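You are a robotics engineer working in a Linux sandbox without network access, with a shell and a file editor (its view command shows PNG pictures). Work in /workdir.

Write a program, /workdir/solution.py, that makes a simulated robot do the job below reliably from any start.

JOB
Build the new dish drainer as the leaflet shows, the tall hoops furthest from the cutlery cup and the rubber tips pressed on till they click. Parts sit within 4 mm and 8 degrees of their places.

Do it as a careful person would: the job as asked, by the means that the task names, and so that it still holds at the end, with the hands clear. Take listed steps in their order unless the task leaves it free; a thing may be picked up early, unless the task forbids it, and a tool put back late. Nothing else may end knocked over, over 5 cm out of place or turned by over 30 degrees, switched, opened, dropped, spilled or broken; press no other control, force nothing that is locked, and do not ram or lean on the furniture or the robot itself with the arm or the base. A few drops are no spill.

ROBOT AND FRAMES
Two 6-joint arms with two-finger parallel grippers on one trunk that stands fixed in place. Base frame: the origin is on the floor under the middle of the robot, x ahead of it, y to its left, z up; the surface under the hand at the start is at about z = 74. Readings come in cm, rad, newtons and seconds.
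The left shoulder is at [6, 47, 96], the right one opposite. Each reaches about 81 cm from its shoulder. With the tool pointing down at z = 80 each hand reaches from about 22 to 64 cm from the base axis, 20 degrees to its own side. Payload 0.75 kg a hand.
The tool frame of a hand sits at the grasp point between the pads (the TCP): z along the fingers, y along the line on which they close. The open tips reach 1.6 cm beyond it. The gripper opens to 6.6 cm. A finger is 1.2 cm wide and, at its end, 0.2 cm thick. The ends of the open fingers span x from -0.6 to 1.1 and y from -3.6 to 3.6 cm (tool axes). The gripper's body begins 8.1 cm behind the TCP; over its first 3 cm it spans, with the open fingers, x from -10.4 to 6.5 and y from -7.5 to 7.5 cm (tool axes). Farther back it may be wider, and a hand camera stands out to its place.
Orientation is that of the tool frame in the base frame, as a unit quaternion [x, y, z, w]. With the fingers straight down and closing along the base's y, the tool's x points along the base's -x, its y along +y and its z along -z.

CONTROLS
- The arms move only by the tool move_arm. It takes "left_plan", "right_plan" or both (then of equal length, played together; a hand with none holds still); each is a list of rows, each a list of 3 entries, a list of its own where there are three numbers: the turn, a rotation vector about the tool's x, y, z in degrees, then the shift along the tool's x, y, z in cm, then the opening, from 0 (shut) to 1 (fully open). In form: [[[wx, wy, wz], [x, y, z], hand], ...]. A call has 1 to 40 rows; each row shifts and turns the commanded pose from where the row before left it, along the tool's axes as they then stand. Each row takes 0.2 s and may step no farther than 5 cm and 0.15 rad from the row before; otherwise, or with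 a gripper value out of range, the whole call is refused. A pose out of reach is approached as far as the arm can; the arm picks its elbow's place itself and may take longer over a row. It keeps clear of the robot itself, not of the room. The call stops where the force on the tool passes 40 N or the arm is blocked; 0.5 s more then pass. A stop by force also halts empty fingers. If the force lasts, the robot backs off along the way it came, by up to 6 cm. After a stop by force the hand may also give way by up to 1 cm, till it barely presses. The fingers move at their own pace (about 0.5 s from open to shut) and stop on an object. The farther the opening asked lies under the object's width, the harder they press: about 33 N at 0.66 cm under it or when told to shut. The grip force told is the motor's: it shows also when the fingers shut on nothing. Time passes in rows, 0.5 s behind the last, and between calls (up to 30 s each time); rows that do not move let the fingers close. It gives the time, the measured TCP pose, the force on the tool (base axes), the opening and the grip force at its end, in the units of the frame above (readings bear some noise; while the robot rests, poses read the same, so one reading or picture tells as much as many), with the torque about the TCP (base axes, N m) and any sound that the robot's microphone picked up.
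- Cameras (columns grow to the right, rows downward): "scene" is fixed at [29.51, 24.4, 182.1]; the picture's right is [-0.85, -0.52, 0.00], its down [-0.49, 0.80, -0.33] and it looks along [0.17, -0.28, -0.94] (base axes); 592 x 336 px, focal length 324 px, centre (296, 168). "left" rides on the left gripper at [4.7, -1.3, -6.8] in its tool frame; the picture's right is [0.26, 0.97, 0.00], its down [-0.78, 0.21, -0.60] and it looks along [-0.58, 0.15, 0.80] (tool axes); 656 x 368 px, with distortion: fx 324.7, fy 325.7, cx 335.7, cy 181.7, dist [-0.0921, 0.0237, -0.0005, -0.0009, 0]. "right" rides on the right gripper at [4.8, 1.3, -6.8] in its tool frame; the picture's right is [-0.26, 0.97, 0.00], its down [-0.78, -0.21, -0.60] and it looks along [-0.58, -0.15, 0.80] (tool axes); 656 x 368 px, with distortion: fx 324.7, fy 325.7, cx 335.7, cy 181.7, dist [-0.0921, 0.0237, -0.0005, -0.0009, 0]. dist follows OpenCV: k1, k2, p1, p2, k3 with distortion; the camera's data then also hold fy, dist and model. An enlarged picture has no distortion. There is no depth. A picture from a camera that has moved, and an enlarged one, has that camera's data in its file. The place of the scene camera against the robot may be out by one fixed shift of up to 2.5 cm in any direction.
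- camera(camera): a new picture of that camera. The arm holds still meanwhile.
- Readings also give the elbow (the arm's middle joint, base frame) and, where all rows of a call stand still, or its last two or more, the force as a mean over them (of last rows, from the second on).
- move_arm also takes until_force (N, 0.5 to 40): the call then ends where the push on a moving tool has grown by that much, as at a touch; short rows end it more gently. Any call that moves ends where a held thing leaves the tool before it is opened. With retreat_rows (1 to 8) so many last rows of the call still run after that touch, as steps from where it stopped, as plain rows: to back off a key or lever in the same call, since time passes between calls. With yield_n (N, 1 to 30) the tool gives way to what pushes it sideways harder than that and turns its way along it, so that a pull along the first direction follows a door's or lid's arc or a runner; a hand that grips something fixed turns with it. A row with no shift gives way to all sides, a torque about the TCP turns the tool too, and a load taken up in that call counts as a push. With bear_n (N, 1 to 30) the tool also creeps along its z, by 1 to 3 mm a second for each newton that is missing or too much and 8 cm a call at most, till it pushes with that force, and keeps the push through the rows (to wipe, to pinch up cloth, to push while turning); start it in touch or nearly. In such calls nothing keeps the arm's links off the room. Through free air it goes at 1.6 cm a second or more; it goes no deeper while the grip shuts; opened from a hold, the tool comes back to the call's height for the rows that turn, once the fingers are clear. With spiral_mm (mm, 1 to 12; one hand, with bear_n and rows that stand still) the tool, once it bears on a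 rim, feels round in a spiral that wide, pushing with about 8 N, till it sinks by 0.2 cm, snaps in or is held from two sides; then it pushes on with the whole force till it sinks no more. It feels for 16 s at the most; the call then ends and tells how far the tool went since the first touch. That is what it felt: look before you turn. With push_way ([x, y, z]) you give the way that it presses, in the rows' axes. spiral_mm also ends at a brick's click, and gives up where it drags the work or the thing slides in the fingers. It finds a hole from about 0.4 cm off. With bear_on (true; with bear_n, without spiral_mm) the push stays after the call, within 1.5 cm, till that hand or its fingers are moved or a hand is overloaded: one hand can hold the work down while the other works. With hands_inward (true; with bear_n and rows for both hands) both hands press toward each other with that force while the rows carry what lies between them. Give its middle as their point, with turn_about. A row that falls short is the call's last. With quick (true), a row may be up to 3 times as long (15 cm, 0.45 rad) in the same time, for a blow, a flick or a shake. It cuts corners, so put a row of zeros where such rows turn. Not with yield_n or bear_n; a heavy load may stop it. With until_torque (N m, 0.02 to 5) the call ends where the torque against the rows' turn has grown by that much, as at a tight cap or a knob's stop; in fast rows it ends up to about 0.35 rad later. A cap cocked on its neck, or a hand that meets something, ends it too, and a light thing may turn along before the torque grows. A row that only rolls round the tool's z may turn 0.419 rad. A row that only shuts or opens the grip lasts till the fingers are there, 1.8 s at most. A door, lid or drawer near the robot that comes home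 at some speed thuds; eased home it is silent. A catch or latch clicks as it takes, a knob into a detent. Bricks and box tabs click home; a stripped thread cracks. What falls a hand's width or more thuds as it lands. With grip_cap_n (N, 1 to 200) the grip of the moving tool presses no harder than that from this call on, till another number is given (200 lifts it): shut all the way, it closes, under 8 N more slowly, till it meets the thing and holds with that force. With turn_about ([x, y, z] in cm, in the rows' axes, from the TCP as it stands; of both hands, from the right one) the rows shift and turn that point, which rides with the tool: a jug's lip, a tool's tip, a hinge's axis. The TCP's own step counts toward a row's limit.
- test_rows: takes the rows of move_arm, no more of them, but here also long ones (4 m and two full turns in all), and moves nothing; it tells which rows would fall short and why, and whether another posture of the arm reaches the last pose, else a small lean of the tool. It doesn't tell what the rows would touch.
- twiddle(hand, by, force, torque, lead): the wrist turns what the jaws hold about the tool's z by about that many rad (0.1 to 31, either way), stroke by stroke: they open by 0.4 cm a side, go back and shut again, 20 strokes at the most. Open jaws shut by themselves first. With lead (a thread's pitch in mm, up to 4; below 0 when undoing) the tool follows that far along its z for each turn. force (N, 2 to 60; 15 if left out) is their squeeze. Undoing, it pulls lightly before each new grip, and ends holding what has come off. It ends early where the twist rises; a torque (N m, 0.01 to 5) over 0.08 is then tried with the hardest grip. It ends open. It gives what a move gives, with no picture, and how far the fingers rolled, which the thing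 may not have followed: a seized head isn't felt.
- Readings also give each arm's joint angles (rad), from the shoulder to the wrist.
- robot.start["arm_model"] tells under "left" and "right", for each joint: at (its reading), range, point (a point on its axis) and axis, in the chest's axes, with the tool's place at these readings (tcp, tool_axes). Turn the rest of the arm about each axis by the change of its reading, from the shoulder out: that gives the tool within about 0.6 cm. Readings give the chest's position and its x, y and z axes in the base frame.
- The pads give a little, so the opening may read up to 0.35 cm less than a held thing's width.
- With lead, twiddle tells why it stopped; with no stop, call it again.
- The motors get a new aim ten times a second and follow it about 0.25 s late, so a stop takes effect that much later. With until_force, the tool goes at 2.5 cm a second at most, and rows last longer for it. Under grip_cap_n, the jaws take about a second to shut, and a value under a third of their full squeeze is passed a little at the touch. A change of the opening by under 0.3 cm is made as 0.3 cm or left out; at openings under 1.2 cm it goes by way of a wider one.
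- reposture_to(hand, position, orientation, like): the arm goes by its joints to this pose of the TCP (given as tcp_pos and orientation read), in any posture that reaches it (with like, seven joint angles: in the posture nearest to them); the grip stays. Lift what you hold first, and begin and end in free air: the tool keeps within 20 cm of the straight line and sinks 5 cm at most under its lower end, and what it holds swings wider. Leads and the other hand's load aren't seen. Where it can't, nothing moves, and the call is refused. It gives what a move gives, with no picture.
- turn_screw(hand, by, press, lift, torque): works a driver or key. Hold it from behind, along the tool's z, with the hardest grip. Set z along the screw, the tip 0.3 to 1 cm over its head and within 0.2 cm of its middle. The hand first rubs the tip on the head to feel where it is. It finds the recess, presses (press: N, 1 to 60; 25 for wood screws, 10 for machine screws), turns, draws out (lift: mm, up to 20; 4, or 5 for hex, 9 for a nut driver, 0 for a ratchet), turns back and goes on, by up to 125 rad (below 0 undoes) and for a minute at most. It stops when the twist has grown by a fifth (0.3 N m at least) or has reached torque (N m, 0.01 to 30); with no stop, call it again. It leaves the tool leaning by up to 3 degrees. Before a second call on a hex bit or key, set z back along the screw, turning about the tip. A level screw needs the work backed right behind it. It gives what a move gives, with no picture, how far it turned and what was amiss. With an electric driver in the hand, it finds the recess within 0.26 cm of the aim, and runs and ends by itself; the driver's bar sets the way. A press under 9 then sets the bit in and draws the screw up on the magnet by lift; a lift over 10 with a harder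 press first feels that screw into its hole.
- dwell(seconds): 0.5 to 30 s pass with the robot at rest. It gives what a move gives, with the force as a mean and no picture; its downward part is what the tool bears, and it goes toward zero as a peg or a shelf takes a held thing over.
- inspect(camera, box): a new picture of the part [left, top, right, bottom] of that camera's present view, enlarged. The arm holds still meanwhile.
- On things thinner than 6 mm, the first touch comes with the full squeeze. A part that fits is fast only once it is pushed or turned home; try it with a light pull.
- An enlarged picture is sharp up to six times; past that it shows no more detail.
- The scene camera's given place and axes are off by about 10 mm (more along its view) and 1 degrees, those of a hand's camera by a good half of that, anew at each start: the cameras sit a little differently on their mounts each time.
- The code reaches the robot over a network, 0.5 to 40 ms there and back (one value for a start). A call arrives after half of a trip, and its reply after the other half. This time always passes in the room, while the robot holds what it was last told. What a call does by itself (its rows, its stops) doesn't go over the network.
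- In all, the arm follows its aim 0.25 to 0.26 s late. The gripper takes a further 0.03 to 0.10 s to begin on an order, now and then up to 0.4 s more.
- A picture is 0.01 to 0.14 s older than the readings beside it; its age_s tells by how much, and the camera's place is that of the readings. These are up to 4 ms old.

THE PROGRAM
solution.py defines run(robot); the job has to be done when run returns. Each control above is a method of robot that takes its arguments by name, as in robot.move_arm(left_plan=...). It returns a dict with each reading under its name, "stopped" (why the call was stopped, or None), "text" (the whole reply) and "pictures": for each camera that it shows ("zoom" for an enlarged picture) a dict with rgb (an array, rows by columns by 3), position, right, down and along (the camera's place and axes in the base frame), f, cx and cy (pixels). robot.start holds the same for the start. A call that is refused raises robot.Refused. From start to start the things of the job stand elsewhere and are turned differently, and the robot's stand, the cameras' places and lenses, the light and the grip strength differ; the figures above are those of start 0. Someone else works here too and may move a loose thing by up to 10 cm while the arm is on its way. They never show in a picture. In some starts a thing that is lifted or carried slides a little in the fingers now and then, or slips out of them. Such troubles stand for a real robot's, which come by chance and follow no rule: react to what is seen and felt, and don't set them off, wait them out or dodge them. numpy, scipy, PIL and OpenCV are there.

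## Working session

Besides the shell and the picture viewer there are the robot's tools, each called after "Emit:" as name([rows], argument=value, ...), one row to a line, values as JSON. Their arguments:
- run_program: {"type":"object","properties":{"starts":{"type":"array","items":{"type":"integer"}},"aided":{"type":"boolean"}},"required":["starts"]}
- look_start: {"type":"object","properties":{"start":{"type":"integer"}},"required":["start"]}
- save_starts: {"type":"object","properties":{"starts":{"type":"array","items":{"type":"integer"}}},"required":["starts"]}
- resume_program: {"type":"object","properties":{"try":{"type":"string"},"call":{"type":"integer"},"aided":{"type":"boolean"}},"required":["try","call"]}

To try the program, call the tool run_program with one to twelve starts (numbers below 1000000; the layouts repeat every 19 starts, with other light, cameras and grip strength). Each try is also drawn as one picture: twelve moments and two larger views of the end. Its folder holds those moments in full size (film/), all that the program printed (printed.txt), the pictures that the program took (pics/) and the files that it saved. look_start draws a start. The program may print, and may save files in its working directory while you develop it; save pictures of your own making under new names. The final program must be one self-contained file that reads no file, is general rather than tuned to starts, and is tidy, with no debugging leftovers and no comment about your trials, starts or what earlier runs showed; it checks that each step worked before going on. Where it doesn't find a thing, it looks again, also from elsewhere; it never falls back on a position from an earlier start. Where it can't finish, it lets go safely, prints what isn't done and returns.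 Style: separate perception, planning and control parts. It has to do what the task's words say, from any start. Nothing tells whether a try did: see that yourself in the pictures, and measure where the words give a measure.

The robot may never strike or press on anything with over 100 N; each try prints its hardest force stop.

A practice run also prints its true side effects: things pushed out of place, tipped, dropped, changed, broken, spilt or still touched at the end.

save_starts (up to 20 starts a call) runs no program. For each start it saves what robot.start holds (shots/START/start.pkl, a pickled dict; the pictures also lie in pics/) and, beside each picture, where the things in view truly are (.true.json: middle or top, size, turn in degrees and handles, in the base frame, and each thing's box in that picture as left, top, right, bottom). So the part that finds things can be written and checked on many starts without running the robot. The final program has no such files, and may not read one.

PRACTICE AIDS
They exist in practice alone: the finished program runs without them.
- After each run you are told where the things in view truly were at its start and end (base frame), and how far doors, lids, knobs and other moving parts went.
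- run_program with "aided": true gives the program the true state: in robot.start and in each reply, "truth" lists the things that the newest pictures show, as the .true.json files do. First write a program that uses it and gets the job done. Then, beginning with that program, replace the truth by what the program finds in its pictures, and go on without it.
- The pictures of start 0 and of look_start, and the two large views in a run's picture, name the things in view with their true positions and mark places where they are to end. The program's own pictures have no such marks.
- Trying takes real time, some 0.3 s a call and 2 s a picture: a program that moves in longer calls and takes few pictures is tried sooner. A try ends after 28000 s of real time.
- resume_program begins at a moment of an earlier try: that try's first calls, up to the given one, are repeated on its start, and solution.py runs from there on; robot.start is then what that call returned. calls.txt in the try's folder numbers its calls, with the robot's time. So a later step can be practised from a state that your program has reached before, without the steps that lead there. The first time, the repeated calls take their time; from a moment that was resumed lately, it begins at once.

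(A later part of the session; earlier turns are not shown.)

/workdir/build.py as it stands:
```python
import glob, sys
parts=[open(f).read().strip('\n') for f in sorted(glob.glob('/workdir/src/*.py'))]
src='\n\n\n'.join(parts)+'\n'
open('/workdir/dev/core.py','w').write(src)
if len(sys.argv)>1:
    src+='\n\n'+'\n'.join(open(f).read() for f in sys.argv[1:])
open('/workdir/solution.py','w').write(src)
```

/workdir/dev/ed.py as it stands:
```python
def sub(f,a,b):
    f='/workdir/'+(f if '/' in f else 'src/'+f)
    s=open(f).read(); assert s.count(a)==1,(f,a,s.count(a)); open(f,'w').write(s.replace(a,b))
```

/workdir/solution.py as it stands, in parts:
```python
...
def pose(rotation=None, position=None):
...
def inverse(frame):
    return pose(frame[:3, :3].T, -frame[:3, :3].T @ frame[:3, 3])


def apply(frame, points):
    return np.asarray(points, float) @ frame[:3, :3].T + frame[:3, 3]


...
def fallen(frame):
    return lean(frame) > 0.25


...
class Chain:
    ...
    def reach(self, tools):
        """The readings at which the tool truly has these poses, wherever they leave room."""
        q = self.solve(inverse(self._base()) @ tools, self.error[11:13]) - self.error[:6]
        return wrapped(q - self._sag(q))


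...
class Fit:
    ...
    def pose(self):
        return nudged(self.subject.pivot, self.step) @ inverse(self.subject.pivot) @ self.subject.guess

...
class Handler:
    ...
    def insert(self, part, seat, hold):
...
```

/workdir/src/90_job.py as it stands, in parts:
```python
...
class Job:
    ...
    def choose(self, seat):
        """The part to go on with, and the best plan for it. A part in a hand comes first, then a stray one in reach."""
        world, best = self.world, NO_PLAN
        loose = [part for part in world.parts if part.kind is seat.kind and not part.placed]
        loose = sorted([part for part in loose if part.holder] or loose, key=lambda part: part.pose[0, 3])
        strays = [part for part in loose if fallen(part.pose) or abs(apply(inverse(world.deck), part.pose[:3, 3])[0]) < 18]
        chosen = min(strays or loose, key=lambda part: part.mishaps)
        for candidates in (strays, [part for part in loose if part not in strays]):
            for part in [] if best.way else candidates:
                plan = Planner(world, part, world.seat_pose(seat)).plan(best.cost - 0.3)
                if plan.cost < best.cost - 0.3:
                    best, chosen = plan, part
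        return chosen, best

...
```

View /workdir/view/t.png

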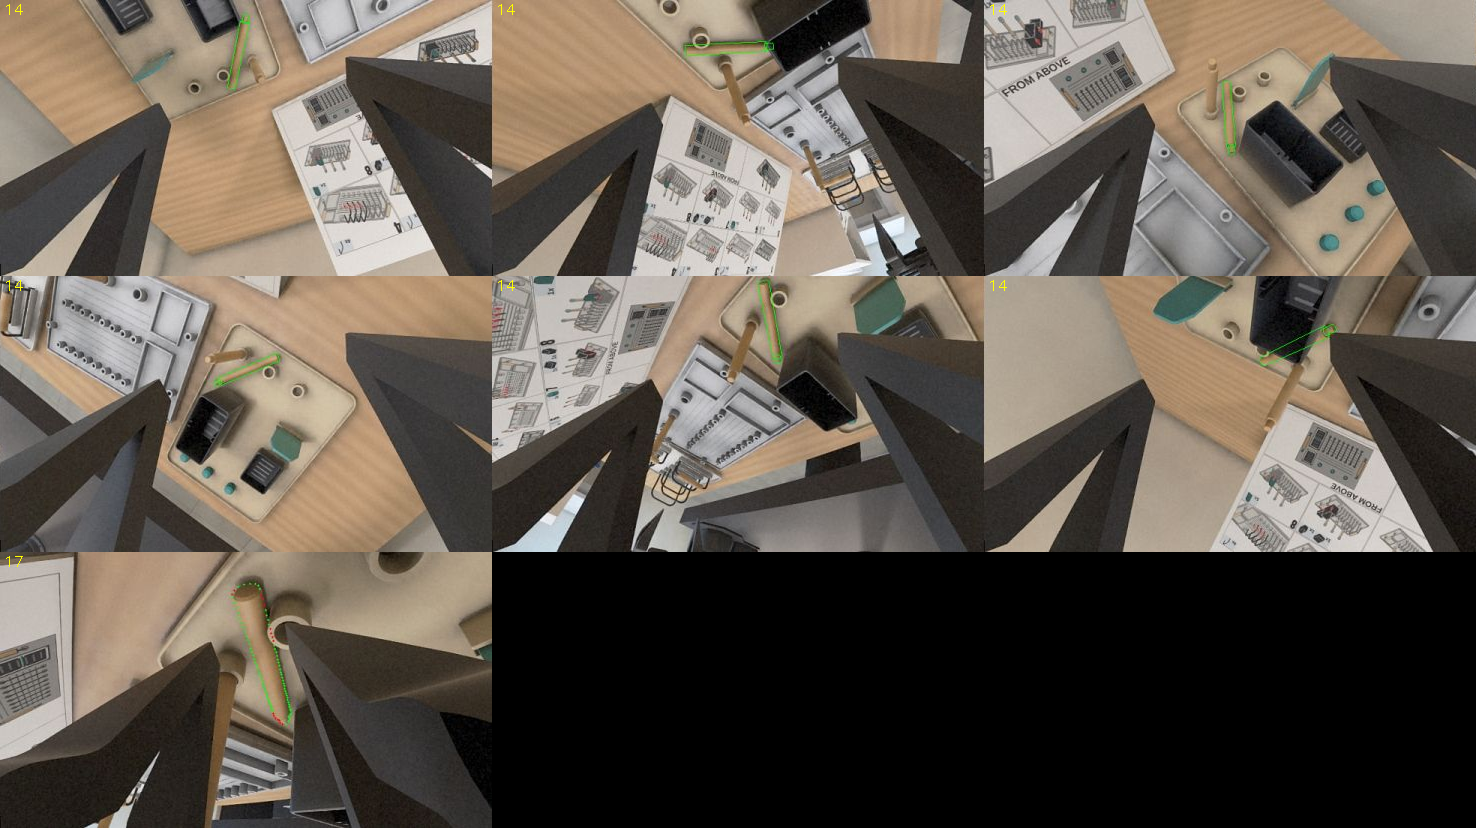

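```bash
cd /workdir; cat src/00_head.py src/10_geometry.py src/15_body.py src/25_robot_shape.py src/30_kinematics.py; awk 'length>120' src/*.py | wc -l;  awk 'length>130' src/*.py | wc -l
```

```text
"""Builds the dish drainer with two arms, in the order of its leaflet.

Lengths are in cm and angles in rad; poses are 4 x 4 matrices in the base frame.
"""
import collections
import contextlib
import copy
import functools
import itertools

import cv2
import numpy as np
from scipy import ndimage
from scipy.optimize import least_squares
from scipy.spatial import ConvexHull, cKDTree
from scipy.spatial.transform import Rotation

HANDS = ("left", "right")
OTHER = {"left": "right", "right": "left"}
SIDE = {"left": -1, "right": 1}
X, Y, Z = np.eye(3)
FULL_OPENING = 6.6


class Trouble(Exception):
    """A step did not come out as it should."""


class OutOfReach(Trouble):
    """An arm cannot go where it was sent."""


class Lost(Trouble):
    """A part is not where it was thought to be."""

    def __init__(self, part):
        super().__init__(f"the {part.kind.name} is not where it was")
        self.part = part
# ======================================================================================
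# Geometry
# ======================================================================================
def pose(rotation=None, position=None):
    result = np.eye(4)
    if rotation is not None:
        result[:3, :3] = rotation
    if position is not None:
        result[:3, 3] = position
    return result


def inverse(frame):
    return pose(frame[:3, :3].T, -frame[:3, :3].T @ frame[:3, 3])


def apply(frame, points):
    return np.asarray(points, float) @ frame[:3, :3].T + frame[:3, 3]


def shifted(frame, shift):
    return pose(frame[:3, :3], frame[:3, 3] + shift)


def backed(tool, distance):
    return shifted(tool, -distance * tool[:3, 2])


def rotation(vector):
    return cv2.Rodrigues(np.asarray(vector, float))[0]


def rotation_vector(matrix):
    return Rotation.from_matrix(matrix).as_rotvec()


def rot_x(angle):
    c, s = np.cos(angle), np.sin(angle)
    return np.array([[1.0, 0, 0], [0, c, -s], [0, s, c]])


def rot_y(angle):
    c, s = np.cos(angle), np.sin(angle)
    return np.array([[c, 0, s], [0, 1.0, 0], [-s, 0, c]])


def rot_z(angle):
    c, s = np.cos(angle), np.sin(angle)
    return np.array([[c, -s, 0], [s, c, 0], [0, 0, 1.0]])


def unit(vector):
    vector = np.asarray(vector, float)
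    return vector / np.maximum(np.linalg.norm(vector, axis=-1, keepdims=True), 1e-12)


def cross(a, b):
    return np.array([a[1] * b[2] - a[2] * b[1], a[2] * b[0] - a[0] * b[2], a[0] * b[1] - a[1] * b[0]])


def axes(z_axis, y_axis):
    """The rotation with this z axis and a y axis as near to the given one as can be."""
    z_axis = unit(z_axis)
    y_axis = unit(y_axis - z_axis * np.dot(y_axis, z_axis))
    return np.column_stack([cross(y_axis, z_axis), y_axis, z_axis])


def nudged(frame, step):
    """The frame turned by step[:3] and shifted by step[3:6], both in its own axes."""
    return frame @ pose(rotation(step[:3]), step[3:6])


def between(start, end, share):
    turn = rotation_vector(start[:3, :3].T @ end[:3, :3])
    return pose(start[:3, :3] @ rotation(turn * share), start[:3, 3] + (end[:3, 3] - start[:3, 3]) * share)


def gap(a, b):
    """Distance and angle between two poses."""
    cosine = (np.trace(a[:3, :3].T @ b[:3, :3]) - 1) / 2
    return np.linalg.norm(a[:3, 3] - b[:3, 3]), np.arccos(np.clip(cosine, -1, 1))


def heading(frame):
    return np.arctan2(frame[1, 0], frame[0, 0])


def lean(frame):
    return np.arccos(np.clip(frame[2, 2], -1, 1))


def fallen(frame):
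    return lean(frame) > 0.25


def wrapped(angle, period=2 * np.pi):
    return (angle + period / 2) % period - period / 2


def bearing(azimuth, tilt):
    """The direction that leans by tilt from straight down toward this azimuth."""
    return np.array([np.cos(azimuth) * np.sin(tilt), np.sin(azimuth) * np.sin(tilt), -np.cos(tilt)])
def block(low, high):
    return np.array(list(itertools.product(*zip(low, high))), float)


def lathe(profile, sides=24):
    """The corners of a round piece about z with these (radius, height) pairs."""
    angles = np.arange(sides) * 2 * np.pi / sides
    return np.array([[r * np.cos(a), r * np.sin(a), z] for r, z in profile for a in angles])


def rod(start, end, radius, sides=12):
    along = np.subtract(end, start)
    return apply(pose(axes(along, Y), start), lathe([(radius, 0), (radius, np.linalg.norm(along))], sides))


def tub(levels, corner):
    """The corners of a piece with round upright edges and these (length, width, height) levels."""
    ring = lathe([(corner, 0)], 16) @ rot_z(np.pi / 16).T
    return np.vstack([ring + np.sign(ring) * [length / 2 - corner, width / 2 - corner, 0] + [0, 0, z]
                      for length, width, z in levels])


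class Body:
    """A rigid thing made of convex pieces, each given by its material and its corners.

    Its marks are the points by which its pose is judged: the corners of its box, or the ends of its axis.
    """

    def __init__(self, pieces, spacing=0.4, hollow=False, turned=False):
        self.materials = [material for material, _ in pieces]
        self.pieces = [corners for _, corners in pieces]
        self.corners = np.vstack(self.pieces)
        ends = np.cumsum([len(corners) for corners in self.pieces])
        self.spans = [slice(end - len(corners), end) for end, corners in zip(ends, self.pieces)]
        self.low, self.high = self.corners.min(axis=0), self.corners.max(axis=0)
        self.middle, self.box = (self.low + self.high) / 2, block(self.low, self.high)
        self.marks = self.box * Z if turned else self.box
        self.feet, self.size = self.marks[::2], np.linalg.norm(self.high - self.low)
        self.spacing, self.hollow = spacing, hollow

    def faces(self):
        """The planes of all pieces, and the index at which each piece's planes begin."""
        planes = [np.unique(ConvexHull(corners).equations.round(4), axis=0) for corners in self.pieces]
        return np.vstack(planes), np.cumsum([0] + [len(group) for group in planes[:-1]])

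    def cloud(self):
        """Points spread over the surface."""
        points = []
        for corners in self.pieces:
            hull = ConvexHull(corners)
            for (a, b, c), plane in zip(corners[hull.simplices], hull.equations):
                if not (self.hollow and plane[2] > 0.9):
                    count = int(max(np.linalg.norm([b - a, c - a, c - b], axis=1)) / self.spacing * 1.5) + 1
                    i, j = np.nonzero(np.add.outer(np.arange(count + 1), np.arange(count + 1)) <= count)
                    points.append(a + np.outer(i / count, b - a) + np.outer(j / count, c - a))
        points = np.vstack(points)
        return points[np.unique(np.floor(points / self.spacing), axis=0, return_index=True)[1]]

    def core(self):
        """For each material, some points spread through the inside."""
        points = np.random.default_rng(0).uniform(self.low, self.high, (12000, 3))
        planes, firsts = self.faces
        depths = np.maximum.reduceat(planes[:, :3] @ points.T + planes[:, 3:], firsts)
        inside = depths.min(axis=0) < -0.12
        points, materials = points[inside], np.array(self.materials)[depths.argmin(axis=0)[inside]]
        chosen = np.sort(np.unique(np.floor((points - self.low) / 0.9), axis=0, return_index=True)[1])[:48]
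        return {material: points[chosen][materials[chosen] == material] for material in set(materials[chosen])}

    def distances(self, points):
        """A lower bound of each point's distance from the body; below zero inside it."""
        planes, firsts = self.faces
        return np.maximum.reduceat(planes[:, :3] @ points.T + planes[:, 3:], firsts).min(axis=0)

    def clearance(self, frame, points, enough):
        """How far these points stay from the body at this pose, up to enough."""
        local = (points - frame[:3, 3]) @ frame[:3, :3]
        local = local[np.all(abs(local - self.middle) < self.high - self.middle + enough, axis=1)]
        return self.distances(local).min(initial=enough)
# ======================================================================================
# The robot's own shape
# ======================================================================================
# A finger's cross-sections: tool z, from x, to x, inner and outer face beyond the half opening.
FINGER = [(1.75, -0.45, 0.85, 0.0, 0.22), (-4.8, -3.15, 2.2, 0.55, 2.9), (-7.2, -2.4, 2.0, 0.6, 2.9)]
LINKS = [Body([("robot", block((-8, -4, -4), (4, 4, 33)))], 2.0),
         Body([("robot", block((-3, -4, -3), (3, 4, 32.5)))], 2.0),
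         Body([("robot", block((-3, -3.5, -2.5), (4.5, 3.5, 7)))], 1.5)]


@functools.cache
def palm_body(hand):
    side = SIDE[hand]
    blocks = [((-3.1, -7.6, -9.8), (1.9, 7.6, -7.1)), ((-4.1, -2.4, -13.8), (3.0, 2.4, -8.4)),
              ((-12.5, -2.8, -14.5), (-4.0, 2.8, -9.3)), ((1.8, -0.2 * side, -9.4), (6.5, 2.8 * side, -6.8))]
    return Body([("robot", block(*corners)) for corners in blocks], 1.0)


@functools.cache
def _finger_body(tenths):
    pieces = []
    for side in (-1, 1):
        rings = [block((x0, side * (tenths / 20 + inner), z), (x1, side * (tenths / 20 + outer), z))
                 for z, x0, x1, inner, outer in FINGER]
        pieces += [np.vstack(rings), np.vstack([rings[1], block((1.5, rings[1][0, 1], -5.6), (2.7, rings[1][2, 1], -3.4))])]
    return Body([("robot", corners) for corners in pieces], 0.5)


def finger_body(opening):
    return _finger_body(int(round(opening * 10)))


PLATFORM = Body([("robot", block((-25, -60, 60), (18, 60, 83.3)))]
                + [("robot", block((-4, y - 7, 83), (13, y + 7, 101))) for y in (-47, 47)])
PLATFORM_EDGE = Body([("robot", block((17, -60, 82), (18.8, 60, 84.1)))], 1.0)
TRUNK = Body([("robot", block((-40, -22, 60), (8, 22, 200)))])


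def arm_things(hand, chain, q, opening):
    """The (body, pose) pairs of an arm at these readings, from the upper arm to the fingers."""
    tool = chain.tool(q)
    return [*zip(LINKS, chain.frames(q + chain.error[:6])), (palm_body(hand), tool), (finger_body(opening), tool)]
# ======================================================================================
# Kinematics
# ======================================================================================
class Chain:
    """One arm's six joints: as the motors read them, and as they truly stand."""

    # How far the true arm may differ from the told one: joint offsets, shift and tilt of the base,
    # lengths of the upper arm and the forearm, and sag of four joints.
    SPREAD = np.r_[np.radians([2.0, 0.5, 0.5, 5.0, 1.5, 5.0]), [0.35] * 3, [0.008] * 2, [0.1] * 2, [0.005] * 4]

    def __init__(self, hand, start):
        model = start["arm_model"][hand]
        used = [0, 1, 3, 4, 5, 6]
        points = np.array(model["point"])
        upper = points[3] - points[1]
        self.side = SIDE[hand]
        self.shoulder = np.round(np.array(start["chest position"]) + points[1], 1)
        self.upper = np.linalg.norm(upper)
        self.crank = np.arctan2(np.hypot(*upper[:2]), upper[2]) - model["at"][1]
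        self.fore = round(np.linalg.norm(points[5] - points[3]), 1)
        self.hand = round(np.linalg.norm(model["tcp"] - points[5]), 1)
        self.limits = np.array(model["range"])[used]
        # The elbow is kept from swinging back to the trunk, and elbow and wrist from being stretched.
        self.limits[[0, 1, 2, 4], 0] = -0.9, -0.85, self.crank + 0.2, 0.2
        self.error = np.zeros(len(self.SPREAD))

    def frames(self, q, longer=(0.0, 0.0)):
        """Upper arm, forearm, wrist and tool frames at these angles; each has its z along the link."""
        s = self.side
        base = rot_z(s * q[0])
        upper = base @ rot_y(q[1] + self.crank)
        fore = base @ rot_y(q[1] + q[2])
        rolled = fore @ rot_z(s * q[3])
        wrist = rolled @ rot_y(q[4])
        elbow_at = self.shoulder + upper[:, 2] * (self.upper + longer[0])
        wrist_at = elbow_at + fore[:, 2] * (self.fore + longer[1])
        return (pose(upper, self.shoulder), pose(rolled, elbow_at), pose(wrist, wrist_at),
                pose(wrist @ rot_z(s * q[5]), wrist_at + wrist[:, 2] * self.hand))

    def forward(self, q):
        return self.frames(q)[3]

    def solve(self, tools, longer=(0.0, 0.0)):
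        """The elbow-up angles that give these tool poses; a pose that is too far gets a stretched arm."""
        upper, fore = self.upper + longer[0], self.fore + longer[1]
        wrist = tools[..., :3, 3] - self.hand * tools[..., :3, 2] - self.shoulder
        reach, height = np.hypot(wrist[..., 0], wrist[..., 1]), wrist[..., 2]
        bend = np.arccos(np.clip((reach ** 2 + height ** 2 - upper ** 2 - fore ** 2) / (2 * upper * fore), -1, 1))
        rise = np.arctan2(reach, height) - np.arctan2(fore * np.sin(bend), upper + fore * np.cos(bend))
        azimuth = np.arctan2(wrist[..., 1], wrist[..., 0])
        forearm = Rotation.from_euler("ZY", np.c_[np.ravel(azimuth), np.ravel(rise + bend)]).as_matrix()
        m = forearm.reshape(azimuth.shape + (3, 3)).swapaxes(-1, -2) @ tools[..., :3, :3]
        return np.stack([self.side * azimuth, rise - self.crank, bend + self.crank,
                         self.side * np.arctan2(m[..., 1, 2], m[..., 0, 2]), np.arccos(np.clip(m[..., 2, 2], -1, 1)),
                         self.side * np.arctan2(m[..., 2, 1], -m[..., 2, 0])], axis=-1)

    def jacobian(self, q):
        """Shift (rows 0 to 2) and turn (rows 3 to 5) of the tool for each joint, in base axes."""
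        upper, fore, wrist, tool = self.frames(q)
        joints = [(self.side * Z, upper), (upper[:3, 1], upper), (upper[:3, 1], fore),
                  (self.side * fore[:3, 2], wrist), (wrist[:3, 1], wrist), (self.side * wrist[:3, 2], wrist)]
        return np.array([np.r_[cross(axis, tool[:3, 3] - at[:3, 3]), axis] for axis, at in joints]).T

    def room(self, q):
        """How far these readings stay from the joints' stops and from stretched postures."""
        return np.minimum(q - self.limits[:, 0], self.limits[:, 1] - q).min(axis=-1)

    def load(self, q):
        """How the arm's weight bears on each joint; about 1 with the links beyond it level."""
        _, shoulder, elbow, roll, wrist, _ = q.T
        s, c = np.sin(shoulder + elbow), np.cos(shoulder + elbow)
        hand = np.sin(wrist) * np.cos(roll) * c + np.cos(wrist) * s
        return np.array([0 * s, np.sin(shoulder + self.crank) + 0.7 * s + 0.15 * hand, s + 0.2 * hand,
                         -np.sin(wrist) * np.sin(roll) * s, np.cos(wrist) * np.cos(roll) * s + np.sin(wrist) * c, 0 * s]).T

    def _base(self):
        """How the arm's true base stands against the told one."""
        tilt = rot_x(self.error[9]) @ rot_y(self.error[10])
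        return pose(tilt, self.shoulder + self.error[6:9] - tilt @ self.shoulder)

    def _sag(self, q):
        return np.array([0, *self.error[13:], 0]) * self.load(q)

    def tool(self, q):
        """The true tool pose at these readings."""
        return self._base() @ self.frames(q + self.error[:6] + self._sag(q), self.error[11:13])[3]

    def reach(self, tools):
        """The readings at which the tool truly has these poses, wherever they leave room."""
        q = self.solve(inverse(self._base()) @ tools, self.error[11:13]) - self.error[:6]
        return wrapped(q - self._sag(q))
39
6
```

```bash
cd /workdir; cat src/50_world.py src/52_sights.py
```

```text
# ======================================================================================
# Planning: what is where, and free ways through it
# ======================================================================================
ROOMY = 2.4
OVER_THE_TABLE = Body([("deck", block((20, -80, 0), (90, 80, TABLE_Z + 13.5)))])


def travel_cost(start, end):
    return np.sum(abs(end - start) * [1, 1, 1, 0.5, 0.5, 0.3], axis=-1)


class Part:
    """One part of the kit: lying loose, held by an arm, or placed on the deck or on a carrier, which is another part."""

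    def __init__(self, world, kind, frame):
        self.world, self.kind, self.body = world, kind, kind.body
        self.holder, self.grasp, self.placed, self.carrier = None, None, False, None
        self.relative, self.home, self.mishaps = frame, frame, 0

    @property
    def base(self):
        if self.placed:
            return self.carrier.pose if self.carrier else self.world.deck
        return self.holder.tool if self.holder else np.eye(4)

    @property
    def pose(self):
        return self.base @ self.relative

    @pose.setter
    def pose(self, frame):
        self.relative = inverse(self.base) @ frame

    def pass_to(self, holder, grasp=None, seat=None):
        frame = self.pose
        self.holder, self.grasp, self.placed = holder, grasp, seat is not None
        self.carrier = seat.base.part if seat and seat.base else None
        self.pose = frame


class World:
    """The arms, the deck and the parts. Until it is surveyed, anything may stand anywhere on the table."""

    def __init__(self, arms):
        self.arms, self.parts = arms, []
        self.table, self.deck, self.leaflet = TABLE_Z, None, None
        self.surveyed = False

    def held_by(self, arm):
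        return next((part for part in self.parts if part.holder is arm), None)

    def seat_pose(self, seat):
        return (seat.base.part.pose if seat.base else self.deck) @ seat.relative

    def things(self, without=()):
        """The (body, pose) pairs of the parts and the deck's fittings."""
        parts = [(part.body, part.pose) for part in self.parts
                 if part not in without and not (part.carrier and part.carrier in without)]
        return parts + [(DECK, self.deck)] * (self.deck is not None and DECK not in without)

    def robot_in_view(self, arm, q):
        """What of the robot may show in this arm's camera when it stands at readings q."""
        return [(finger_body(arm.opening), arm.chain.tool(q)), (PLATFORM, np.eye(4)), *arm.partner.shape()]


class Space:
    """What one arm, and the part that it may carry, has to keep clear of."""

    # Room to be left in addition by the three links, the palm, the fingers and a carried part.
    EXTRA = (1.2, 1.2, 0.8, 0.6, 0.0, 0.0)

    def __init__(self, world, arm, without=(), others=None, loaded=True):
        self.arm, self.floor, held = arm, world.table + TRAY_FLOOR, world.held_by(arm)
        self.carried = (held.body, held.relative) if held and loaded else None
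        others = arm.partner.shape() if others is None else others
        things = [*world.things([*without, held]), *others, (PLATFORM_EDGE, np.eye(4))]
        self.clouds = [apply(frame, body.cloud) for body, frame in things]
        self.lows = np.array([cloud.min(axis=0) for cloud in self.clouds])
        self.highs = np.array([cloud.max(axis=0) for cloud in self.clouds])
        solids = [(body, np.eye(4)) for body in [PLATFORM, TRUNK] + [OVER_THE_TABLE] * (not world.surveyed)]
        anchor = world.deck if world.leaflet is None else world.leaflet
        solids += [(DECK_PLATE, world.deck), (LEAFLET, anchor)] * (anchor is not None)
        self.solids = [(body, inverse(frame)) for body, frame in solids]
        self.walls = (-57, 57) if anchor is None else np.clip(anchor[1, 3] + np.array([-60, 60]), [-62, 57], [-57, 62])

    def clearance(self, q, opening, enough=ROOMY):
        things = self.arm.shape(q, opening)
        if self.carried:
            things.append((self.carried[0], things[-1][1] @ self.carried[1]))
        placed = [apply(frame, body.corners) for body, frame in things]
        folded = 3 * (things[1][0].distances(apply(inverse(things[1][1]), placed[3])).min() - 0.4)
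        ends, across = np.vstack(placed[2:]), np.vstack(placed[1:])[:, 1]
        spare = np.repeat(np.subtract(0.7, 2 * np.array(self.EXTRA[2:len(placed)])), list(map(len, placed[2:])))
        least = min(enough, folded, (ends[:, 2] - self.floor + spare).min(), across.min() - self.walls[0], self.walls[1] - across.max(),
                    *((body.distances(apply(back, ends)) + spare).min() for body, back in self.solids))
        for (body, frame), corners, extra in zip(things, placed, self.EXTRA):
            near = np.all((self.lows < corners.max(axis=0) + least + extra)
                          & (self.highs > corners.min(axis=0) - least - extra), axis=1)
            if least > 0 and near.any():
                points = np.vstack([self.clouds[k] for k in np.nonzero(near)[0]])
                least = body.clearance(frame, points, least + extra) - extra
        return least

    def roomy(self, q, opening):
        return self.clearance(q, opening) > ROOMY - 0.01

    def way_out(self, tool, direction, opening, least=0.0, most=17.0):
        """The nearest pose in this direction that is roomy, or else the roomiest that can be reached along it."""
        chain, best = self.arm.chain, (-np.inf, tool)
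        last = chain.reach(tool)
        tightest = min(self.clearance(last, opening), 0.6) - 0.4
        for distance in np.arange(least, most + 0.1):
            there = shifted(tool, direction * distance)
            q = chain.reach(there)
            if chain.room(q) < min(chain.room(last), -0.03) or abs(q - last).max() > 0.8:
                break
            last, clearance = q, self.clearance(q, opening)
            if clearance > best[0] - 0.02:
                best = (clearance, there)
            if not tightest < clearance < ROOMY - 0.01:
                break
        return best[1]


class Route:
    """A way through a space. It keeps about as clear as its ends are; where an end is tight, it soon gains room."""

    def __init__(self, space, start, end, opening):
        self.space, self.ends, self.opening = space, np.array([start, end]), opening
        self.margins = np.array([0.85 * space.clearance(q, opening) - 0.05 for q in self.ends])
        self.wanted = max(self.margins.min(), 0.5)

    @staticmethod
    def _sweep(start, end):
        """About how far the hand goes between these readings."""
        return np.sum(abs(end - start) * [60, 60, 50, 25, 30, 13], axis=-1)

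    def _free(self, q):
        need = min(self.wanted, *self.margins + 0.1 * self._sweep(self.ends, q))
        return self.space.clearance(q, self.opening, need + 0.01) >= need

    def _passable(self, start, end):
        count = int(self._sweep(start, end) / max(1.7 * self.wanted, 1.2)) + 1
        shares = sorted(np.arange(1, count + 1) / count, key=lambda share: abs(share - 0.5))
        return all(self._free(start + (end - start) * share) for share in shares)

    def _shortened(self, path):
        """The waypoints after the first, without those that can be skipped."""
        k = next(k for k in range(len(path) - 1, 0, -1) if k == 1 or self._passable(path[0], path[k]))
        return [path[k]] + (self._shortened(path[k:]) if k + 1 < len(path) else [])

    def waypoints(self):
        """The straight way if it is free. Otherwise ways are grown from both ends till they meet."""
        if self._passable(*self.ends):
            return [self.ends[1]]
        random, trees = np.random.default_rng(0), [[[end]] for end in self.ends]
        for attempt in range(500):
            own, other = trees[attempt % 2], trees[1 - attempt % 2]
            branch = own[random.integers(len(own))]
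            q = branch[-1] + random.normal(size=6) * [0.2, 0.15, 0.25, 0.15, 0.25, 0.2] * min(attempt / 20, 1)
            q += random.uniform(0, 0.3) * (other[0][0] - branch[-1]) - random.uniform(0, 0.25) * np.eye(6)[1]
            if self.space.arm.chain.room(q) > 0 and self._free(q) and self._passable(branch[-1], q):
                own.append([*branch, q])
                nearest = min(other, key=lambda twig: travel_cost(q, twig[-1]))
                if self._passable(q, nearest[-1]):
                    path = own[-1] + nearest[::-1]
                    return self._shortened(path[::-1] if attempt % 2 else path)
        return None
# ======================================================================================
# Planning: where to look from
# ======================================================================================
class Sights:
    """Chooses the postures from which a hand's camera learns the most."""

    def __init__(self, world):
        self.world, self.random = world, np.random.default_rng(0)

    def _roomy(self, arm, tools):
        """The postures for those of these poses that are easily reached and roomy."""
        space, postures = Space(self.world, arm), arm.chain.reach(np.array(tools))
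        postures = postures[(arm.chain.room(postures) > 0.08) & (abs(postures[:, 3]) < 2.2)]
        return (q for q in postures if space.roomy(q, arm.opening))

    def around(self, arm, target, distances, steepest, count, scatter=0.0):
        """Postures from which the camera is aimed at target, leaning no farther than steepest."""
        random = self.random
        for stretch in (1.0, 1.3):
            tools = [arm.camera.aimed(target + random.uniform(-scatter, scatter, 3) * [1, 1, 0],
                                      random.uniform(*distances) * stretch,
                                      bearing(random.uniform(-np.pi, np.pi), steepest * random.uniform() ** 0.6),
                                      random.normal(size=3)) for _ in range(20 * count)]
            yield from self._roomy(arm, tools)

    def held_out(self, arm):
        """Postures, the nearest first, in which an arm shows what it holds to the other one's camera."""
        side, random = SIDE[arm.hand], self.random
        spot = [self.world.leaflet[0, 3] - 9, -4 * side, self.world.table + 27]
        tools = [pose(axes(bearing(side * random.uniform(0.7, 1.6), random.uniform(0.7, 1.2)), random.normal(size=3)), spot)
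                 for _ in range(60)]
        return sorted(self._roomy(arm, tools), key=lambda q: travel_cost(arm.q, q))

    def _preview(self, arm, q, things):
        view = arm.camera.preview(q)
        view.blockers = self.world.robot_in_view(arm, q)
        return covered(view, things)

    def for_subject(self, arm, subject, things, known, steepest, may_stay):
        """Postures, the best first, each with what is known of the subject's pose after a look from there."""
        body, ranked = subject.body, []
        middle, distances = apply(subject.guess, body.middle), np.array([15, 27]) + min(body.size, 25) * 0.35
        postures = [arm.q] * may_stay + list(itertools.islice(self.around(arm, middle, distances, steepest, 30), 30))
        for q in postures:
            view = self._preview(arm, q, things)
            slopes = Outline(view, body, subject.guess, subject.floor).slopes(subject.pivot)
            noise = (0.005 * np.linalg.norm(middle - view.pose[:3, 3])) ** 2 + len(slopes) * 0.015 ** 2
            after = known + slopes.T @ slopes / noise
            cost = np.log(doubt(subject, np.linalg.inv(after))) + 0.04 * travel_cost(arm.q, q) - 0.1 * np.log(len(slopes) + 1)
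            if len(slopes) >= Fit.FEWEST / 2:
                ranked.append((cost, q, after))
        return [entry[1:] for entry in sorted(ranked, key=lambda entry: entry[0])]

    def for_region(self, arm, points, known):
        """Postures, the best first, each with how well these points are pinned down after a look from there."""
        things, ranked, size = self.world.things([DECK]), [], np.ptp(points, axis=0).max() / 2
        for q in itertools.islice(self.around(arm, points.mean(axis=0), (size + 14, size + 28), 0.9, 40, 0.45 * size), 40):
            view = self._preview(arm, q, things)
            pixels, depth = view.project(points), view.depth(points)
            near, material = lookup(view.cover, pixels).T
            seen = view.inside(pixels, 5) & (near > depth - 1) & (material != MATERIALS.index("robot"))
            rays = unit(points - view.pose[:3, 3])
            after = known + (np.eye(3) - rays[:, :, None] * rays[:, None]) * (seen * np.minimum((size + 22) / depth, 1))[:, None, None]
            gain = np.mean(np.log(np.minimum(np.linalg.eigvalsh(after), 2) + 0.1))
            ranked.append((0.01 * travel_cost(arm.q, q) - gain, q, after))
        return [entry[1:] for entry in sorted(ranked, key=lambda entry: entry[0])]
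```

```bash
cd /workdir; cat > /tmp/e1.py <<'EOF'
import sys; sys.path.insert(0,'/workdir/dev')
from ed import sub
sub('src/90_job.py','''        """The part to go on with, and the best plan for it. A part in a hand comes first, then a stray one in reach."""''',
'''        """The part to go on with, and the best plan for it. A part in a hand comes first, then a stray one in reach,
        unless that has long resisted: the others may be in its way."""''')
sub('src/90_job.py','''        strays = [part for part in loose if fallen(part.pose) or abs(apply(inverse(world.deck), part.pose[:3, 3])[0]) < 18]
''','''        strays = [part for part in loose if part.mishaps < 5
                  and (fallen(part.pose) or abs(apply(inverse(world.deck), part.pose[:3, 3])[0]) < 18)]
''')
EOF
python3 /tmp/e1.py; python3 build.py; cp solution.py /tmp/before_wrap.py; grep -n '.\{121,\}' src/*.py
```

```text
src/25_robot_shape.py:25:        pieces += [np.vstack(rings), np.vstack([rings[1], block((1.5, rings[1][0, 1], -5.6), (2.7, rings[1][2, 1], -3.4))])]
src/30_kinematics.py:74:                         -np.sin(wrist) * np.sin(roll) * s, np.cos(wrist) * np.cos(roll) * s + np.sin(wrist) * c, 0 * s]).T
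src/42_calib.py:146:        frames = [self.cameras[seen.hand].chain.tool(seen.q) @ self.cameras[seen.hand].mount @ seen.back for seen in sightings]
src/46_search.py:35:            sums = sums + sample(np.dstack([np.clip(rise / self.CONTRAST[material] * 1.5 - 0.5, 0, 1) * free, free]), pixels)
src/46_search.py:48:        width = 3.0 * np.sort(body.high - body.low)[0] + 1.5 if len(body.pieces) > 1 else 1.8 * np.median(body.high - body.low)
src/46_search.py:57:            rests = Rotation.from_rotvec(np.array([0 * X, X, -X, Y, -Y, 2 * X]) * np.pi / 2)[random.integers(6, size=count)]
src/46_search.py:58:            turns = turns * Rotation.from_rotvec(random.normal(size=(count, 3)) * random.uniform(0, 0.8, (count, 1)) ** 2) * rests
src/46_search.py:101:                subject = Subject(body, guess, guess, (0.03, 0.03, 0.1, 0.4, 0.4, 0.1), guess[2, 3] + holder_height(kind))
src/46_search.py:103:                subject = Subject(body, guess, guess @ pose(None, body.middle), (min(1 / body.size, 0.3),) * 3 + (0.4,) * 3, 0)
src/46_search.py:117:        guesses = self._proposals(body, True)[:2 * most + 6] + ([] if upright else self._proposals(body, False)[:2 * most + 20])
src/46_search.py:119:        ratings = {fit: fit.quality * (min(fit.evenness / 0.6, 1) if kind is POST else 1) for fit in fits if fit.quality}
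src/50_world.py:13:    """One part of the kit: lying loose, held by an arm, or placed on the deck or on a carrier, which is another part."""
src/50_world.py:94:        least = min(enough, folded, (ends[:, 2] - self.floor + spare).min(), across.min() - self.walls[0], self.walls[1] - across.max(),
src/52_sights.py:30:        tools = [pose(axes(bearing(side * random.uniform(0.7, 1.6), random.uniform(0.7, 1.2)), random.normal(size=3)), spot)
src/52_sights.py:49:            cost = np.log(doubt(subject, np.linalg.inv(after))) + 0.04 * travel_cost(arm.q, q) - 0.1 * np.log(len(slopes) + 1)
src/52_sights.py:57:        for q in itertools.islice(self.around(arm, points.mean(axis=0), (size + 14, size + 28), 0.9, 40, 0.45 * size), 40):
src/52_sights.py:63:            after = known + (np.eye(3) - rays[:, :, None] * rays[:, None]) * (seen * np.minimum((size + 22) / depth, 1))[:, None, None]
src/54_grasps.py:28:                   for hand, back in [("left", 0), ("right", 0), ("left", STAND_OFF / 2)] for body, frame in self.hand(hand, back))
src/54_grasps.py:51:        sites += [(*site, wire, (-40, -20, 0, 20, 40), flat, 0.5, (1.4,)) for site in [([0, 0, bar], Z, X), ([4.5, 0, bar - 3.5], X, Z)]]
src/54_grasps.py:118:    """The ways in which one arm can grip a part at one pose, or let it go there. Slack is granted to a grasp once taken."""
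src/56_plan.py:76:                if Space(self.world, second.arm, self.world.parts, first.arm.shape(*stands[0])).clearance(*stands[1]) > 0.3:
src/56_plan.py:81:        """Pairs of holds whose hands come from different sides, each with its cost so far; roughly the cheapest first."""
src/56_plan.py:82:        own, first_extras = np.array([grasp.frame for grasp in firsts.choices])[:, None, None], self._ratings(firsts.choices, 0.1)
src/56_plan.py:83:        frames = turns(self.kind)[::max(1, self.kind.turns // 12)] @ np.array([grasp.frame for grasp in self.all])[:, None]
src/56_plan.py:87:        bounds = np.where((spread > 0.7) & (apart > 1.5), costs + firsts.least[:, None, None] + seconds.least[:, None], np.inf)
src/56_plan.py:111:            yield self._pass(firsts, Stances(self.spaces[OTHER[hand]], self.all, self.goal), self._ratings(self.all, 1), limit)
src/56_plan.py:119:            if there.way and (back := Planner(self.world, self.part, self.goal, there.second).plan(roundabout=False)).way:
src/56_plan.py:151:        """The plan that gets a held part out of the hand: back to where it was taken from, or onto the table, either as it
src/56_plan.py:158:        return next((down for turn in rests + hanging for yaw in yaws for down in self._set_downs(yaw @ turn, 20.7)), NO_PLAN)
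src/70_arm.py:40:        return arm_things(self.hand, self.chain, self.q if q is None else q, self.opening if opening is None else opening)
src/70_arm.py:43:        """The command that brings the joints to q, each coming the way it last went. If the tool is held up there, the soft
src/70_arm.py:106:        if self.chain.room(path).min() < min(self.chain.room(self.q) - 0.02, -0.12) or abs(np.diff([self.q, *path], axis=0)).max() > 1:
src/72_mover.py:14:        ways = [(0.9, -arm.tool[:3, 2], STAND_OFF)] * (not self.world.held_by(arm)) + [(0.8 * ROOMY, Z, 17), (0.9, inward, 10)]
src/74_inspector.py:56:        """Finds the deck, and fits both arms and their cameras to pictures of it. Begins anew if it is moved meanwhile."""
src/74_inspector.py:187:        fit = self.measure(arm, Subject(HOLES, deck, deck, (1e-4, 1e-4, 0.008, 0.15, 0.15, 0.03), 0), [DECK], 0.8, fewest)
src/76_handler.py:8:    """Tilts a box down toward this corner of its bottom, shifts it that way, by so much along both of its sides, and twists it."""
src/76_handler.py:208:        """Presses a tip harder and harder, bringing it back in line as it drifts, till it clicks. Tells whether it did."""
src/90_job.py:149:        """The seat to fill next: the first empty one that suits what a hand holds. A part that sits badly counts as loose."""
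```

```bash
cd /workdir; cat src/40_view.py src/42_calib.py
```

```text
# ======================================================================================
# Perception: pictures and cameras
# ======================================================================================
# For each material: the mix of the colours' logarithms in which it stands out from what lies around it.
TONES = {"black": (-0.5, -0.5, -0.5), "beech": (2.4, 0.0, -3.0), "teal": (-2.0, 2.0, 0.0), "hole": (-0.8, -0.8, -0.8)}
MATERIALS = [*TONES, "deck", "robot"]
# The share of each material's outline that can be expected to show: beech is much like the table, and teal mirrors it.
SHOWING = np.array([1.0, 0.55, 0.88, 1.0])


class View:
    """A picture with its lens, and the joint readings of the hand that took it."""

    def __init__(self, picture, hand, q):
        self.hand, self.q = hand, q
        self.rgb = np.asarray(picture["rgb"])
        self.gray = self.rgb.astype(np.float32).mean(axis=2)
        self.size = np.array(self.gray.shape[::-1])
        self.focal = np.array([picture["f"], picture.get("fy") or picture["f"]], float)
        self.centre = np.array([picture["cx"], picture["cy"]]) - 0.5
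        self.dist = None if picture.get("dist") is None else np.array(picture["dist"], float)
        self.pose, self.blockers, self.cover = None, [], None
        self.tones = {}

    def tone(self, material):
        if material not in self.tones:
            colours = np.log(cv2.GaussianBlur(self.rgb.astype(np.float32), (0, 0), 0.7) + 12)
            self.tones[material] = colours @ np.float32(TONES[material])
        return self.tones[material]

    def project(self, points, camera=None):
        """Pixels of these points; those beside or behind the camera land far outside."""
        camera = self.pose if camera is None else camera
        local = (np.asarray(points, float) - camera[:3, 3]) @ camera[:3, :3]
        depth = np.maximum(local[..., 2], 1e-3)
        x, y = local[..., 0] / depth, local[..., 1] / depth
        if self.dist is not None:
            k1, k2, p1, p2, _ = self.dist
            r = np.minimum(x * x + y * y, 3.0)
            scale = 1 + k1 * r + k2 * r * r
            x, y = (x * (scale + 2 * p1 * np.clip(y, -2, 2)) + p2 * (r + 2 * np.minimum(x * x, 3)),
                    y * (scale + 2 * p2 * np.clip(x, -2, 2)) + p1 * (r + 2 * np.minimum(y * y, 3)))
        return np.clip(np.stack([x, y], axis=-1) * self.focal + self.centre, -9999, 9999)

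    def depth(self, points):
        return (points - self.pose[:3, 3]) @ self.pose[:3, 2]

    def inside(self, pixels, border=0.0):
        return np.all((pixels >= border) & (pixels <= self.size - 1 - border), axis=-1)


def sample(image, pixels):
    """The image's values at these pixels."""
    flat = pixels.reshape(-1, 2).astype(np.float32)
    padded = np.zeros((-(-max(len(flat), 1) // 1024) * 1024, 2), np.float32)
    padded[:len(flat)] = flat
    values = cv2.remap(image, padded.reshape(-1, 1024, 2), None, cv2.INTER_LINEAR, borderMode=cv2.BORDER_REPLICATE)
    return values.reshape((-1,) + image.shape[2:])[:len(flat)].reshape(pixels.shape[:-1] + image.shape[2:])


def camera_pose(picture):
    u, _, v = np.linalg.svd(np.column_stack([picture["right"], picture["down"], picture["along"]]))
    return pose(u @ v, picture["position"])


def tool_reading(reply, hand):
    return pose(Rotation.from_quat(reply[hand + "_orientation"]).as_matrix(), reply[hand + "_tcp_pos"])


def joint_reading(reply, hand, chain):
    """The joint angles, sharpened by the finer reading of the tool's pose."""
    q = np.delete(reply[hand + "_joint angles"], 2)
    told, at = tool_reading(reply, hand), chain.forward(q)
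    miss = np.r_[told[:3, 3] - at[:3, 3], rotation_vector(told[:3, :3] @ at[:3, :3].T)]
    weight = np.array([1 / 0.012] * 3 + [1 / 0.0008] * 3)
    rows = np.vstack([chain.jacobian(q) * weight[:, None], np.eye(6) / 0.0007])
    return q + np.linalg.lstsq(rows, np.r_[miss * weight, np.zeros(6)], rcond=None)[0]


class HandCamera:
    """Takes the pictures of one hand's camera and knows how it sits on the tool."""

    def __init__(self, robot, hand, chain):
        self.robot, self.hand, self.chain = robot, hand, chain
        picture = robot.start["pictures"][hand]
        q = joint_reading(robot.start, hand, chain)
        self.told_mount = inverse(chain.forward(q)) @ camera_pose(picture)
        self.error = np.zeros(6)
        self.lens = View(picture, hand, q)

    @property
    def mount(self):
        return nudged(self.told_mount, self.error)

    def place(self, view):
        view.pose = self.chain.tool(view.q) @ self.mount
        return view

    def _view(self, picture):
        q = self.chain.solve(camera_pose(picture) @ inverse(self.told_mount))
        return self.place(View(picture, self.hand, q))

    def preview(self, q):
        """A view without a picture of its own, as from readings q."""
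        view = copy.copy(self.lens)
        view.q = q
        return self.place(view)

    def whole(self):
        return self._view(self.robot.camera(camera=self.hand)["pictures"][self.hand])

    def zoom(self, points, q, margin=8.0):
        """An enlarged picture that takes in these points, with the arm at readings q."""
        size = self.lens.size
        pixels = np.clip(self.lens.project(points, self.chain.tool(q) @ self.mount), 0, size)
        low, high = pixels.min(axis=0) - margin, pixels.max(axis=0) + margin
        span = size * np.clip(np.max((high - low) / size), 1 / 6, 1)
        corner = np.clip((low + high - span) / 2, 0, size - span)
        box = [int(round(value)) for value in np.r_[corner, corner + span]]
        return self._view(self.robot.inspect(camera=self.hand, box=box)["pictures"]["zoom"])

    def aimed(self, target, distance, direction, up, pixel=(330, 80)):
        """The tool pose from which target shows at this pixel, seen along direction, the camera on its up side."""
        mount = self.mount
        ray = mount[:3, :3] @ unit(np.r_[(pixel - self.lens.centre) / self.lens.focal, 1])
        turn = axes(direction, cross(direction, up)) @ axes(ray, cross(ray, X)).T
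        return pose(turn, target - distance * unit(direction) - turn @ mount[:3, 3])
# ======================================================================================
# Perception: the deck's sockets, and the calibration of the arms on them
# ======================================================================================
def find_rings(view, height, middle, reach=32.0):
    """Places and pixels of light rings round dark holes at this height."""
    step = 0.1
    xs, ys = np.meshgrid(np.arange(-reach, reach, step) + middle[0], np.arange(-reach, reach, step) + middle[1])
    pixels = view.project(np.stack([xs, ys, np.full_like(xs, height)], axis=-1)).astype(np.float32)
    image = cv2.GaussianBlur(np.log(cv2.remap(view.gray, pixels, None, cv2.INTER_LINEAR) + 10), (0, 0), 0.7)
    response = np.zeros_like(image)
    for hole, wall in np.unique(SOCKETS[:, 3:], axis=0) / step:
        def around(radius):
            moves = [np.float32([[1, 0, radius * np.cos(a)], [0, 1, radius * np.sin(a)]])
                     for a in np.arange(10) * np.pi / 5]
            return np.array([cv2.warpAffine(image, m, image.shape[::-1]) for m in moves])
        rim = around((hole + wall) / 2)
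        rise = np.sort(rim - around(hole / 2), axis=0)
        evenness = (rise[0] + rise.mean(axis=0)) / 2 - rim.std(axis=0)
        response = np.maximum(response, np.where(rise[0] > 0.03, evenness, 0))
    peaks = (response == cv2.dilate(response, np.ones((13, 13), np.uint8))) & (response > 0.12)
    peaks &= view.inside(pixels, 3)
    best = np.argsort(-response[peaks])[:60]
    return np.c_[xs[peaks], ys[peaks]][best], pixels[peaks][best].astype(float)


def fit_pattern(model, places, everything):
    """Where all points of the pattern lie if those in model lie at places, allowing for a slight perspective."""
    ones, zeros = np.c_[model, np.ones(len(model))], np.zeros((len(model), 3))
    middle = places.mean(axis=0)
    x, y = (places - middle).T
    rows = np.vstack([np.c_[ones, zeros, -model * x[:, None]], np.c_[zeros, ones, -model * y[:, None]],
                      np.c_[np.zeros((2, 6)), np.eye(2) * 20]])
    warp = np.r_[np.linalg.lstsq(rows, np.r_[x, y, 0, 0], rcond=None)[0], 1].reshape(3, 3)
    mapped = np.c_[everything, np.ones(len(everything))] @ warp.T
    return mapped[:, :2] / mapped[:, 2:] + middle


def match_sockets(places):
    """Indices of the sockets and of their rings under the best placing of the deck's pattern, or None."""
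    model = SOCKETS[:, :2]
    if len(places) < 8:
        return None
    tree, found, tried = cKDTree(places), [], set()
    steps = places[None] - places[:, None]
    for a, b in zip(*np.nonzero(abs(np.linalg.norm(steps, axis=2) / HOOP_PITCH - 1) < 0.25)):
        along = steps[a, b] / HOOP_PITCH
        miss, c = tree.query(places[a] + np.array([-along[1], along[0]]) * HOOP_SPAN)
        if miss > 2.2:
            continue
        for first in range(0, 14, 2):
            guess = (model - model[first]) @ np.array([along, steps[a, c] / HOOP_SPAN]) + places[a]
            for tolerance in (0.7, 0.8, 0.6, 0.35):
                miss, ring = tree.query(guess)
                socket = np.nonzero(miss < tolerance)[0]
                ring = ring[socket]
                key = (tolerance, tuple(socket), tuple(ring))
                if len(set(ring)) < max(5, len(ring)) or np.ptp(model[socket, 1]) < 5 or key in tried:
                    break
                tried.add(key)
                guess = fit_pattern(model[socket], places[ring], model)
            else:
                found.append((len(socket) + np.sum(socket >= 16), socket, ring))
    if not found:
        return None
    score, socket, ring = max(found, key=lambda entry: entry[0])
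    pairs = set(zip(socket, ring))
    rival = max([entry[0] for entry in found if len(pairs & set(zip(*entry[1:]))) < 3], default=0)
    return (socket, ring) if len(socket) >= 9 and score >= rival + 2 else None


def pattern_stay(sockets, places):
    """The x, y and turn of the deck if these sockets lie at these places."""
    flat = cv2.estimateAffinePartial2D(SOCKETS[sockets, :2], places, method=cv2.LMEDS)[0]
    return np.array([flat[0, 2], flat[1, 2], np.arctan2(flat[1, 0], flat[0, 0])])


def stay_pose(stay, height):
    return pose(rot_z(stay[2]), [stay[0], stay[1], height])


def camera_from_points(view, guess, points, pixels):
    def misses(step):
        return np.r_[(view.project(points, nudged(guess, step)) - pixels).ravel(), step * 0.01]
    return nudged(guess, least_squares(misses, np.zeros(6), method="lm").x)


def socket_centres(view, camera, which):
    """Sub-pixel centres of those of these sockets that show a clean hole; camera is in the deck's frame."""
    angles = np.arange(20) * np.pi / 10
    ways = np.c_[np.cos(angles), np.sin(angles), np.zeros(20)]
    basis = np.c_[ways[:, :2], np.ones(20)]
    offsets = np.linspace(-0.2, 0.2, 21)
    image = cv2.GaussianBlur(view.gray, (0, 0), 0.6)
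    kept, centres = [], []
    for index in which:
        centre, radius = SOCKETS[index, :3].copy(), SOCKETS[index, 3]
        for _ in range(3):
            pixels = view.project(centre + (radius + offsets)[None, :, None] * ways[:, None], camera)
            slope = ndimage.gaussian_filter1d(sample(image, pixels), 1.0, axis=1, order=1, mode="nearest")
            weight = np.maximum(slope - 0.5 * slope.max(axis=1, keepdims=True), 0) + 1e-9
            edge = weight @ offsets / weight.sum(axis=1)
            fit = np.linalg.lstsq(basis, edge, rcond=None)[0]
            centre[:2] += fit[:2]
        clean = np.std(edge - basis @ fit) < 0.035 and abs(fit[2]) < 0.07 and slope.max(axis=1).min() > 0.4
        if clean and view.inside(pixels).all():
            kept.append(index)
            centres.append(view.project(centre, camera))
    return np.array(kept, int), np.array(centres).reshape(-1, 2)


class Sighting:
    """A camera's pose against the deck, and how sure each of its directions is."""

    def __init__(self, view, guess, points, pixels):
        self.hand, self.q = view.hand, view.q
        camera = camera_from_points(view, guess, points, pixels)
        at = view.project(points, camera)
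        noise = 0.15 + 0.08 * view.focal[0] / 325
        slope = np.array([(view.project(points, nudged(camera, step)) - at).ravel() / 1e-5 / noise
                          for step in np.eye(6) * 1e-5]).T
        spread = np.linalg.inv(slope.T @ slope + np.eye(6) * 0.01) + np.diag([0.001 ** 2] * 3 + [0.025 ** 2] * 3)
        sizes, ways = np.linalg.eigh(spread)
        self.back, self.weight = inverse(camera), (ways / np.sqrt(sizes)).T

    def miss(self, camera):
        m = self.back @ camera
        return self.weight @ [(m[2, 1] - m[1, 2]) / 2, (m[0, 2] - m[2, 0]) / 2, (m[1, 0] - m[0, 1]) / 2, *m[:3, 3]]


class Calibration:
    """The arms' errors, the cameras' mounts and the deck's pose, fitted to sightings of the deck's sockets."""

    MOUNT_SPREAD = np.r_[np.radians([0.6] * 3), [0.5] * 3]

    def __init__(self, cameras):
        self.cameras = cameras
        self.sightings, self.misfits = [], 0
        self.stay, self.table = None, TABLE_Z

    @property
    def deck(self):
        return stay_pose(self.stay, self.table)

    def deck_as_seen(self, sightings):
        """Where the deck stood at the time of these sightings."""
        frames = [self.cameras[seen.hand].chain.tool(seen.q) @ self.cameras[seen.hand].mount @ seen.back for seen in sightings]
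        return stay_pose(np.median([[*frame[:2, 3], heading(frame)] for frame in frames], axis=0), self.table)

    def count(self, hand):
        return sum(seen.hand == hand for seen in self.sightings)

    def add(self, view, middle):
        """Finds the sockets in a picture and fits anew. Tells whether they were found."""
        places, pixels = find_rings(view, self.table + SOCKETS[0, 2], middle)
        pairs = match_sockets(places)
        if pairs is None:
            return False
        sockets, rings = pairs
        stay = pattern_stay(sockets, places[rings])
        guess = inverse(stay_pose(stay, self.table)) @ view.pose
        camera = camera_from_points(view, guess, SOCKETS[sockets, :3], pixels[rings])
        sockets, centres = socket_centres(view, camera, range(len(SOCKETS)))
        if len(sockets) < 6 or np.ptp(SOCKETS[sockets, 1]) < 5 or gap(guess, camera)[1] > 0.3:
            return False
        self.stay = self.stay if self.sightings else stay
        return self._take(Sighting(view, camera, SOCKETS[sockets, :3], centres))

    def _take(self, sighting):
        """Keeps a sighting if it fits the others; those that do not are counted as long as they follow each other."""
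        before = self._pack()
        self.sightings.append(sighting)
        self.misfits = 0 if self._fit() < 6 else self.misfits + 1
        if self.misfits:
            self.sightings.pop()
            self._unpack(before)
        return not self.misfits

    def _pack(self):
        arms = [np.r_[camera.chain.error / Chain.SPREAD, camera.error / self.MOUNT_SPREAD]
                for camera in self.cameras.values()]
        return np.concatenate([*arms, [(self.table - TABLE_Z) / 0.3], self.stay])

    def _unpack(self, values):
        for camera, own in zip(self.cameras.values(), np.split(values[:-4], 2)):
            camera.chain.error, camera.error = own[:-6] * Chain.SPREAD, own[-6:] * self.MOUNT_SPREAD
        self.table, self.stay = TABLE_Z + values[-4] * 0.3, values[-3:]

    def _residuals(self, values):
        self._unpack(values)
        mounts, deck = {hand: camera.mount for hand, camera in self.cameras.items()}, inverse(self.deck)
        return np.concatenate([seen.miss(deck @ self.cameras[seen.hand].chain.tool(seen.q) @ mounts[seen.hand])
                               for seen in self.sightings] + [values[:-3]])

    def _fit(self):
        """Fits all unknowns and gives the miss of the worst fitting picture or unknown, in units of its spread."""
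        values = self._pack()
        for _ in range(5):
            at = self._residuals(values)
            slope = np.array([(self._residuals(values + step) - at) / 1e-5 for step in np.eye(len(values)) * 1e-5]).T
            step = np.linalg.lstsq(slope, -at, rcond=1e-9)[0]
            values = values + step
            if np.abs(slope @ step).max() < 0.5:
                break
        misses, unknowns = np.split(self._residuals(values), [6 * len(self.sightings)])
        return max(np.abs(unknowns).max() * 1.2, np.linalg.norm(misses.reshape(-1, 6), axis=1).max())
```

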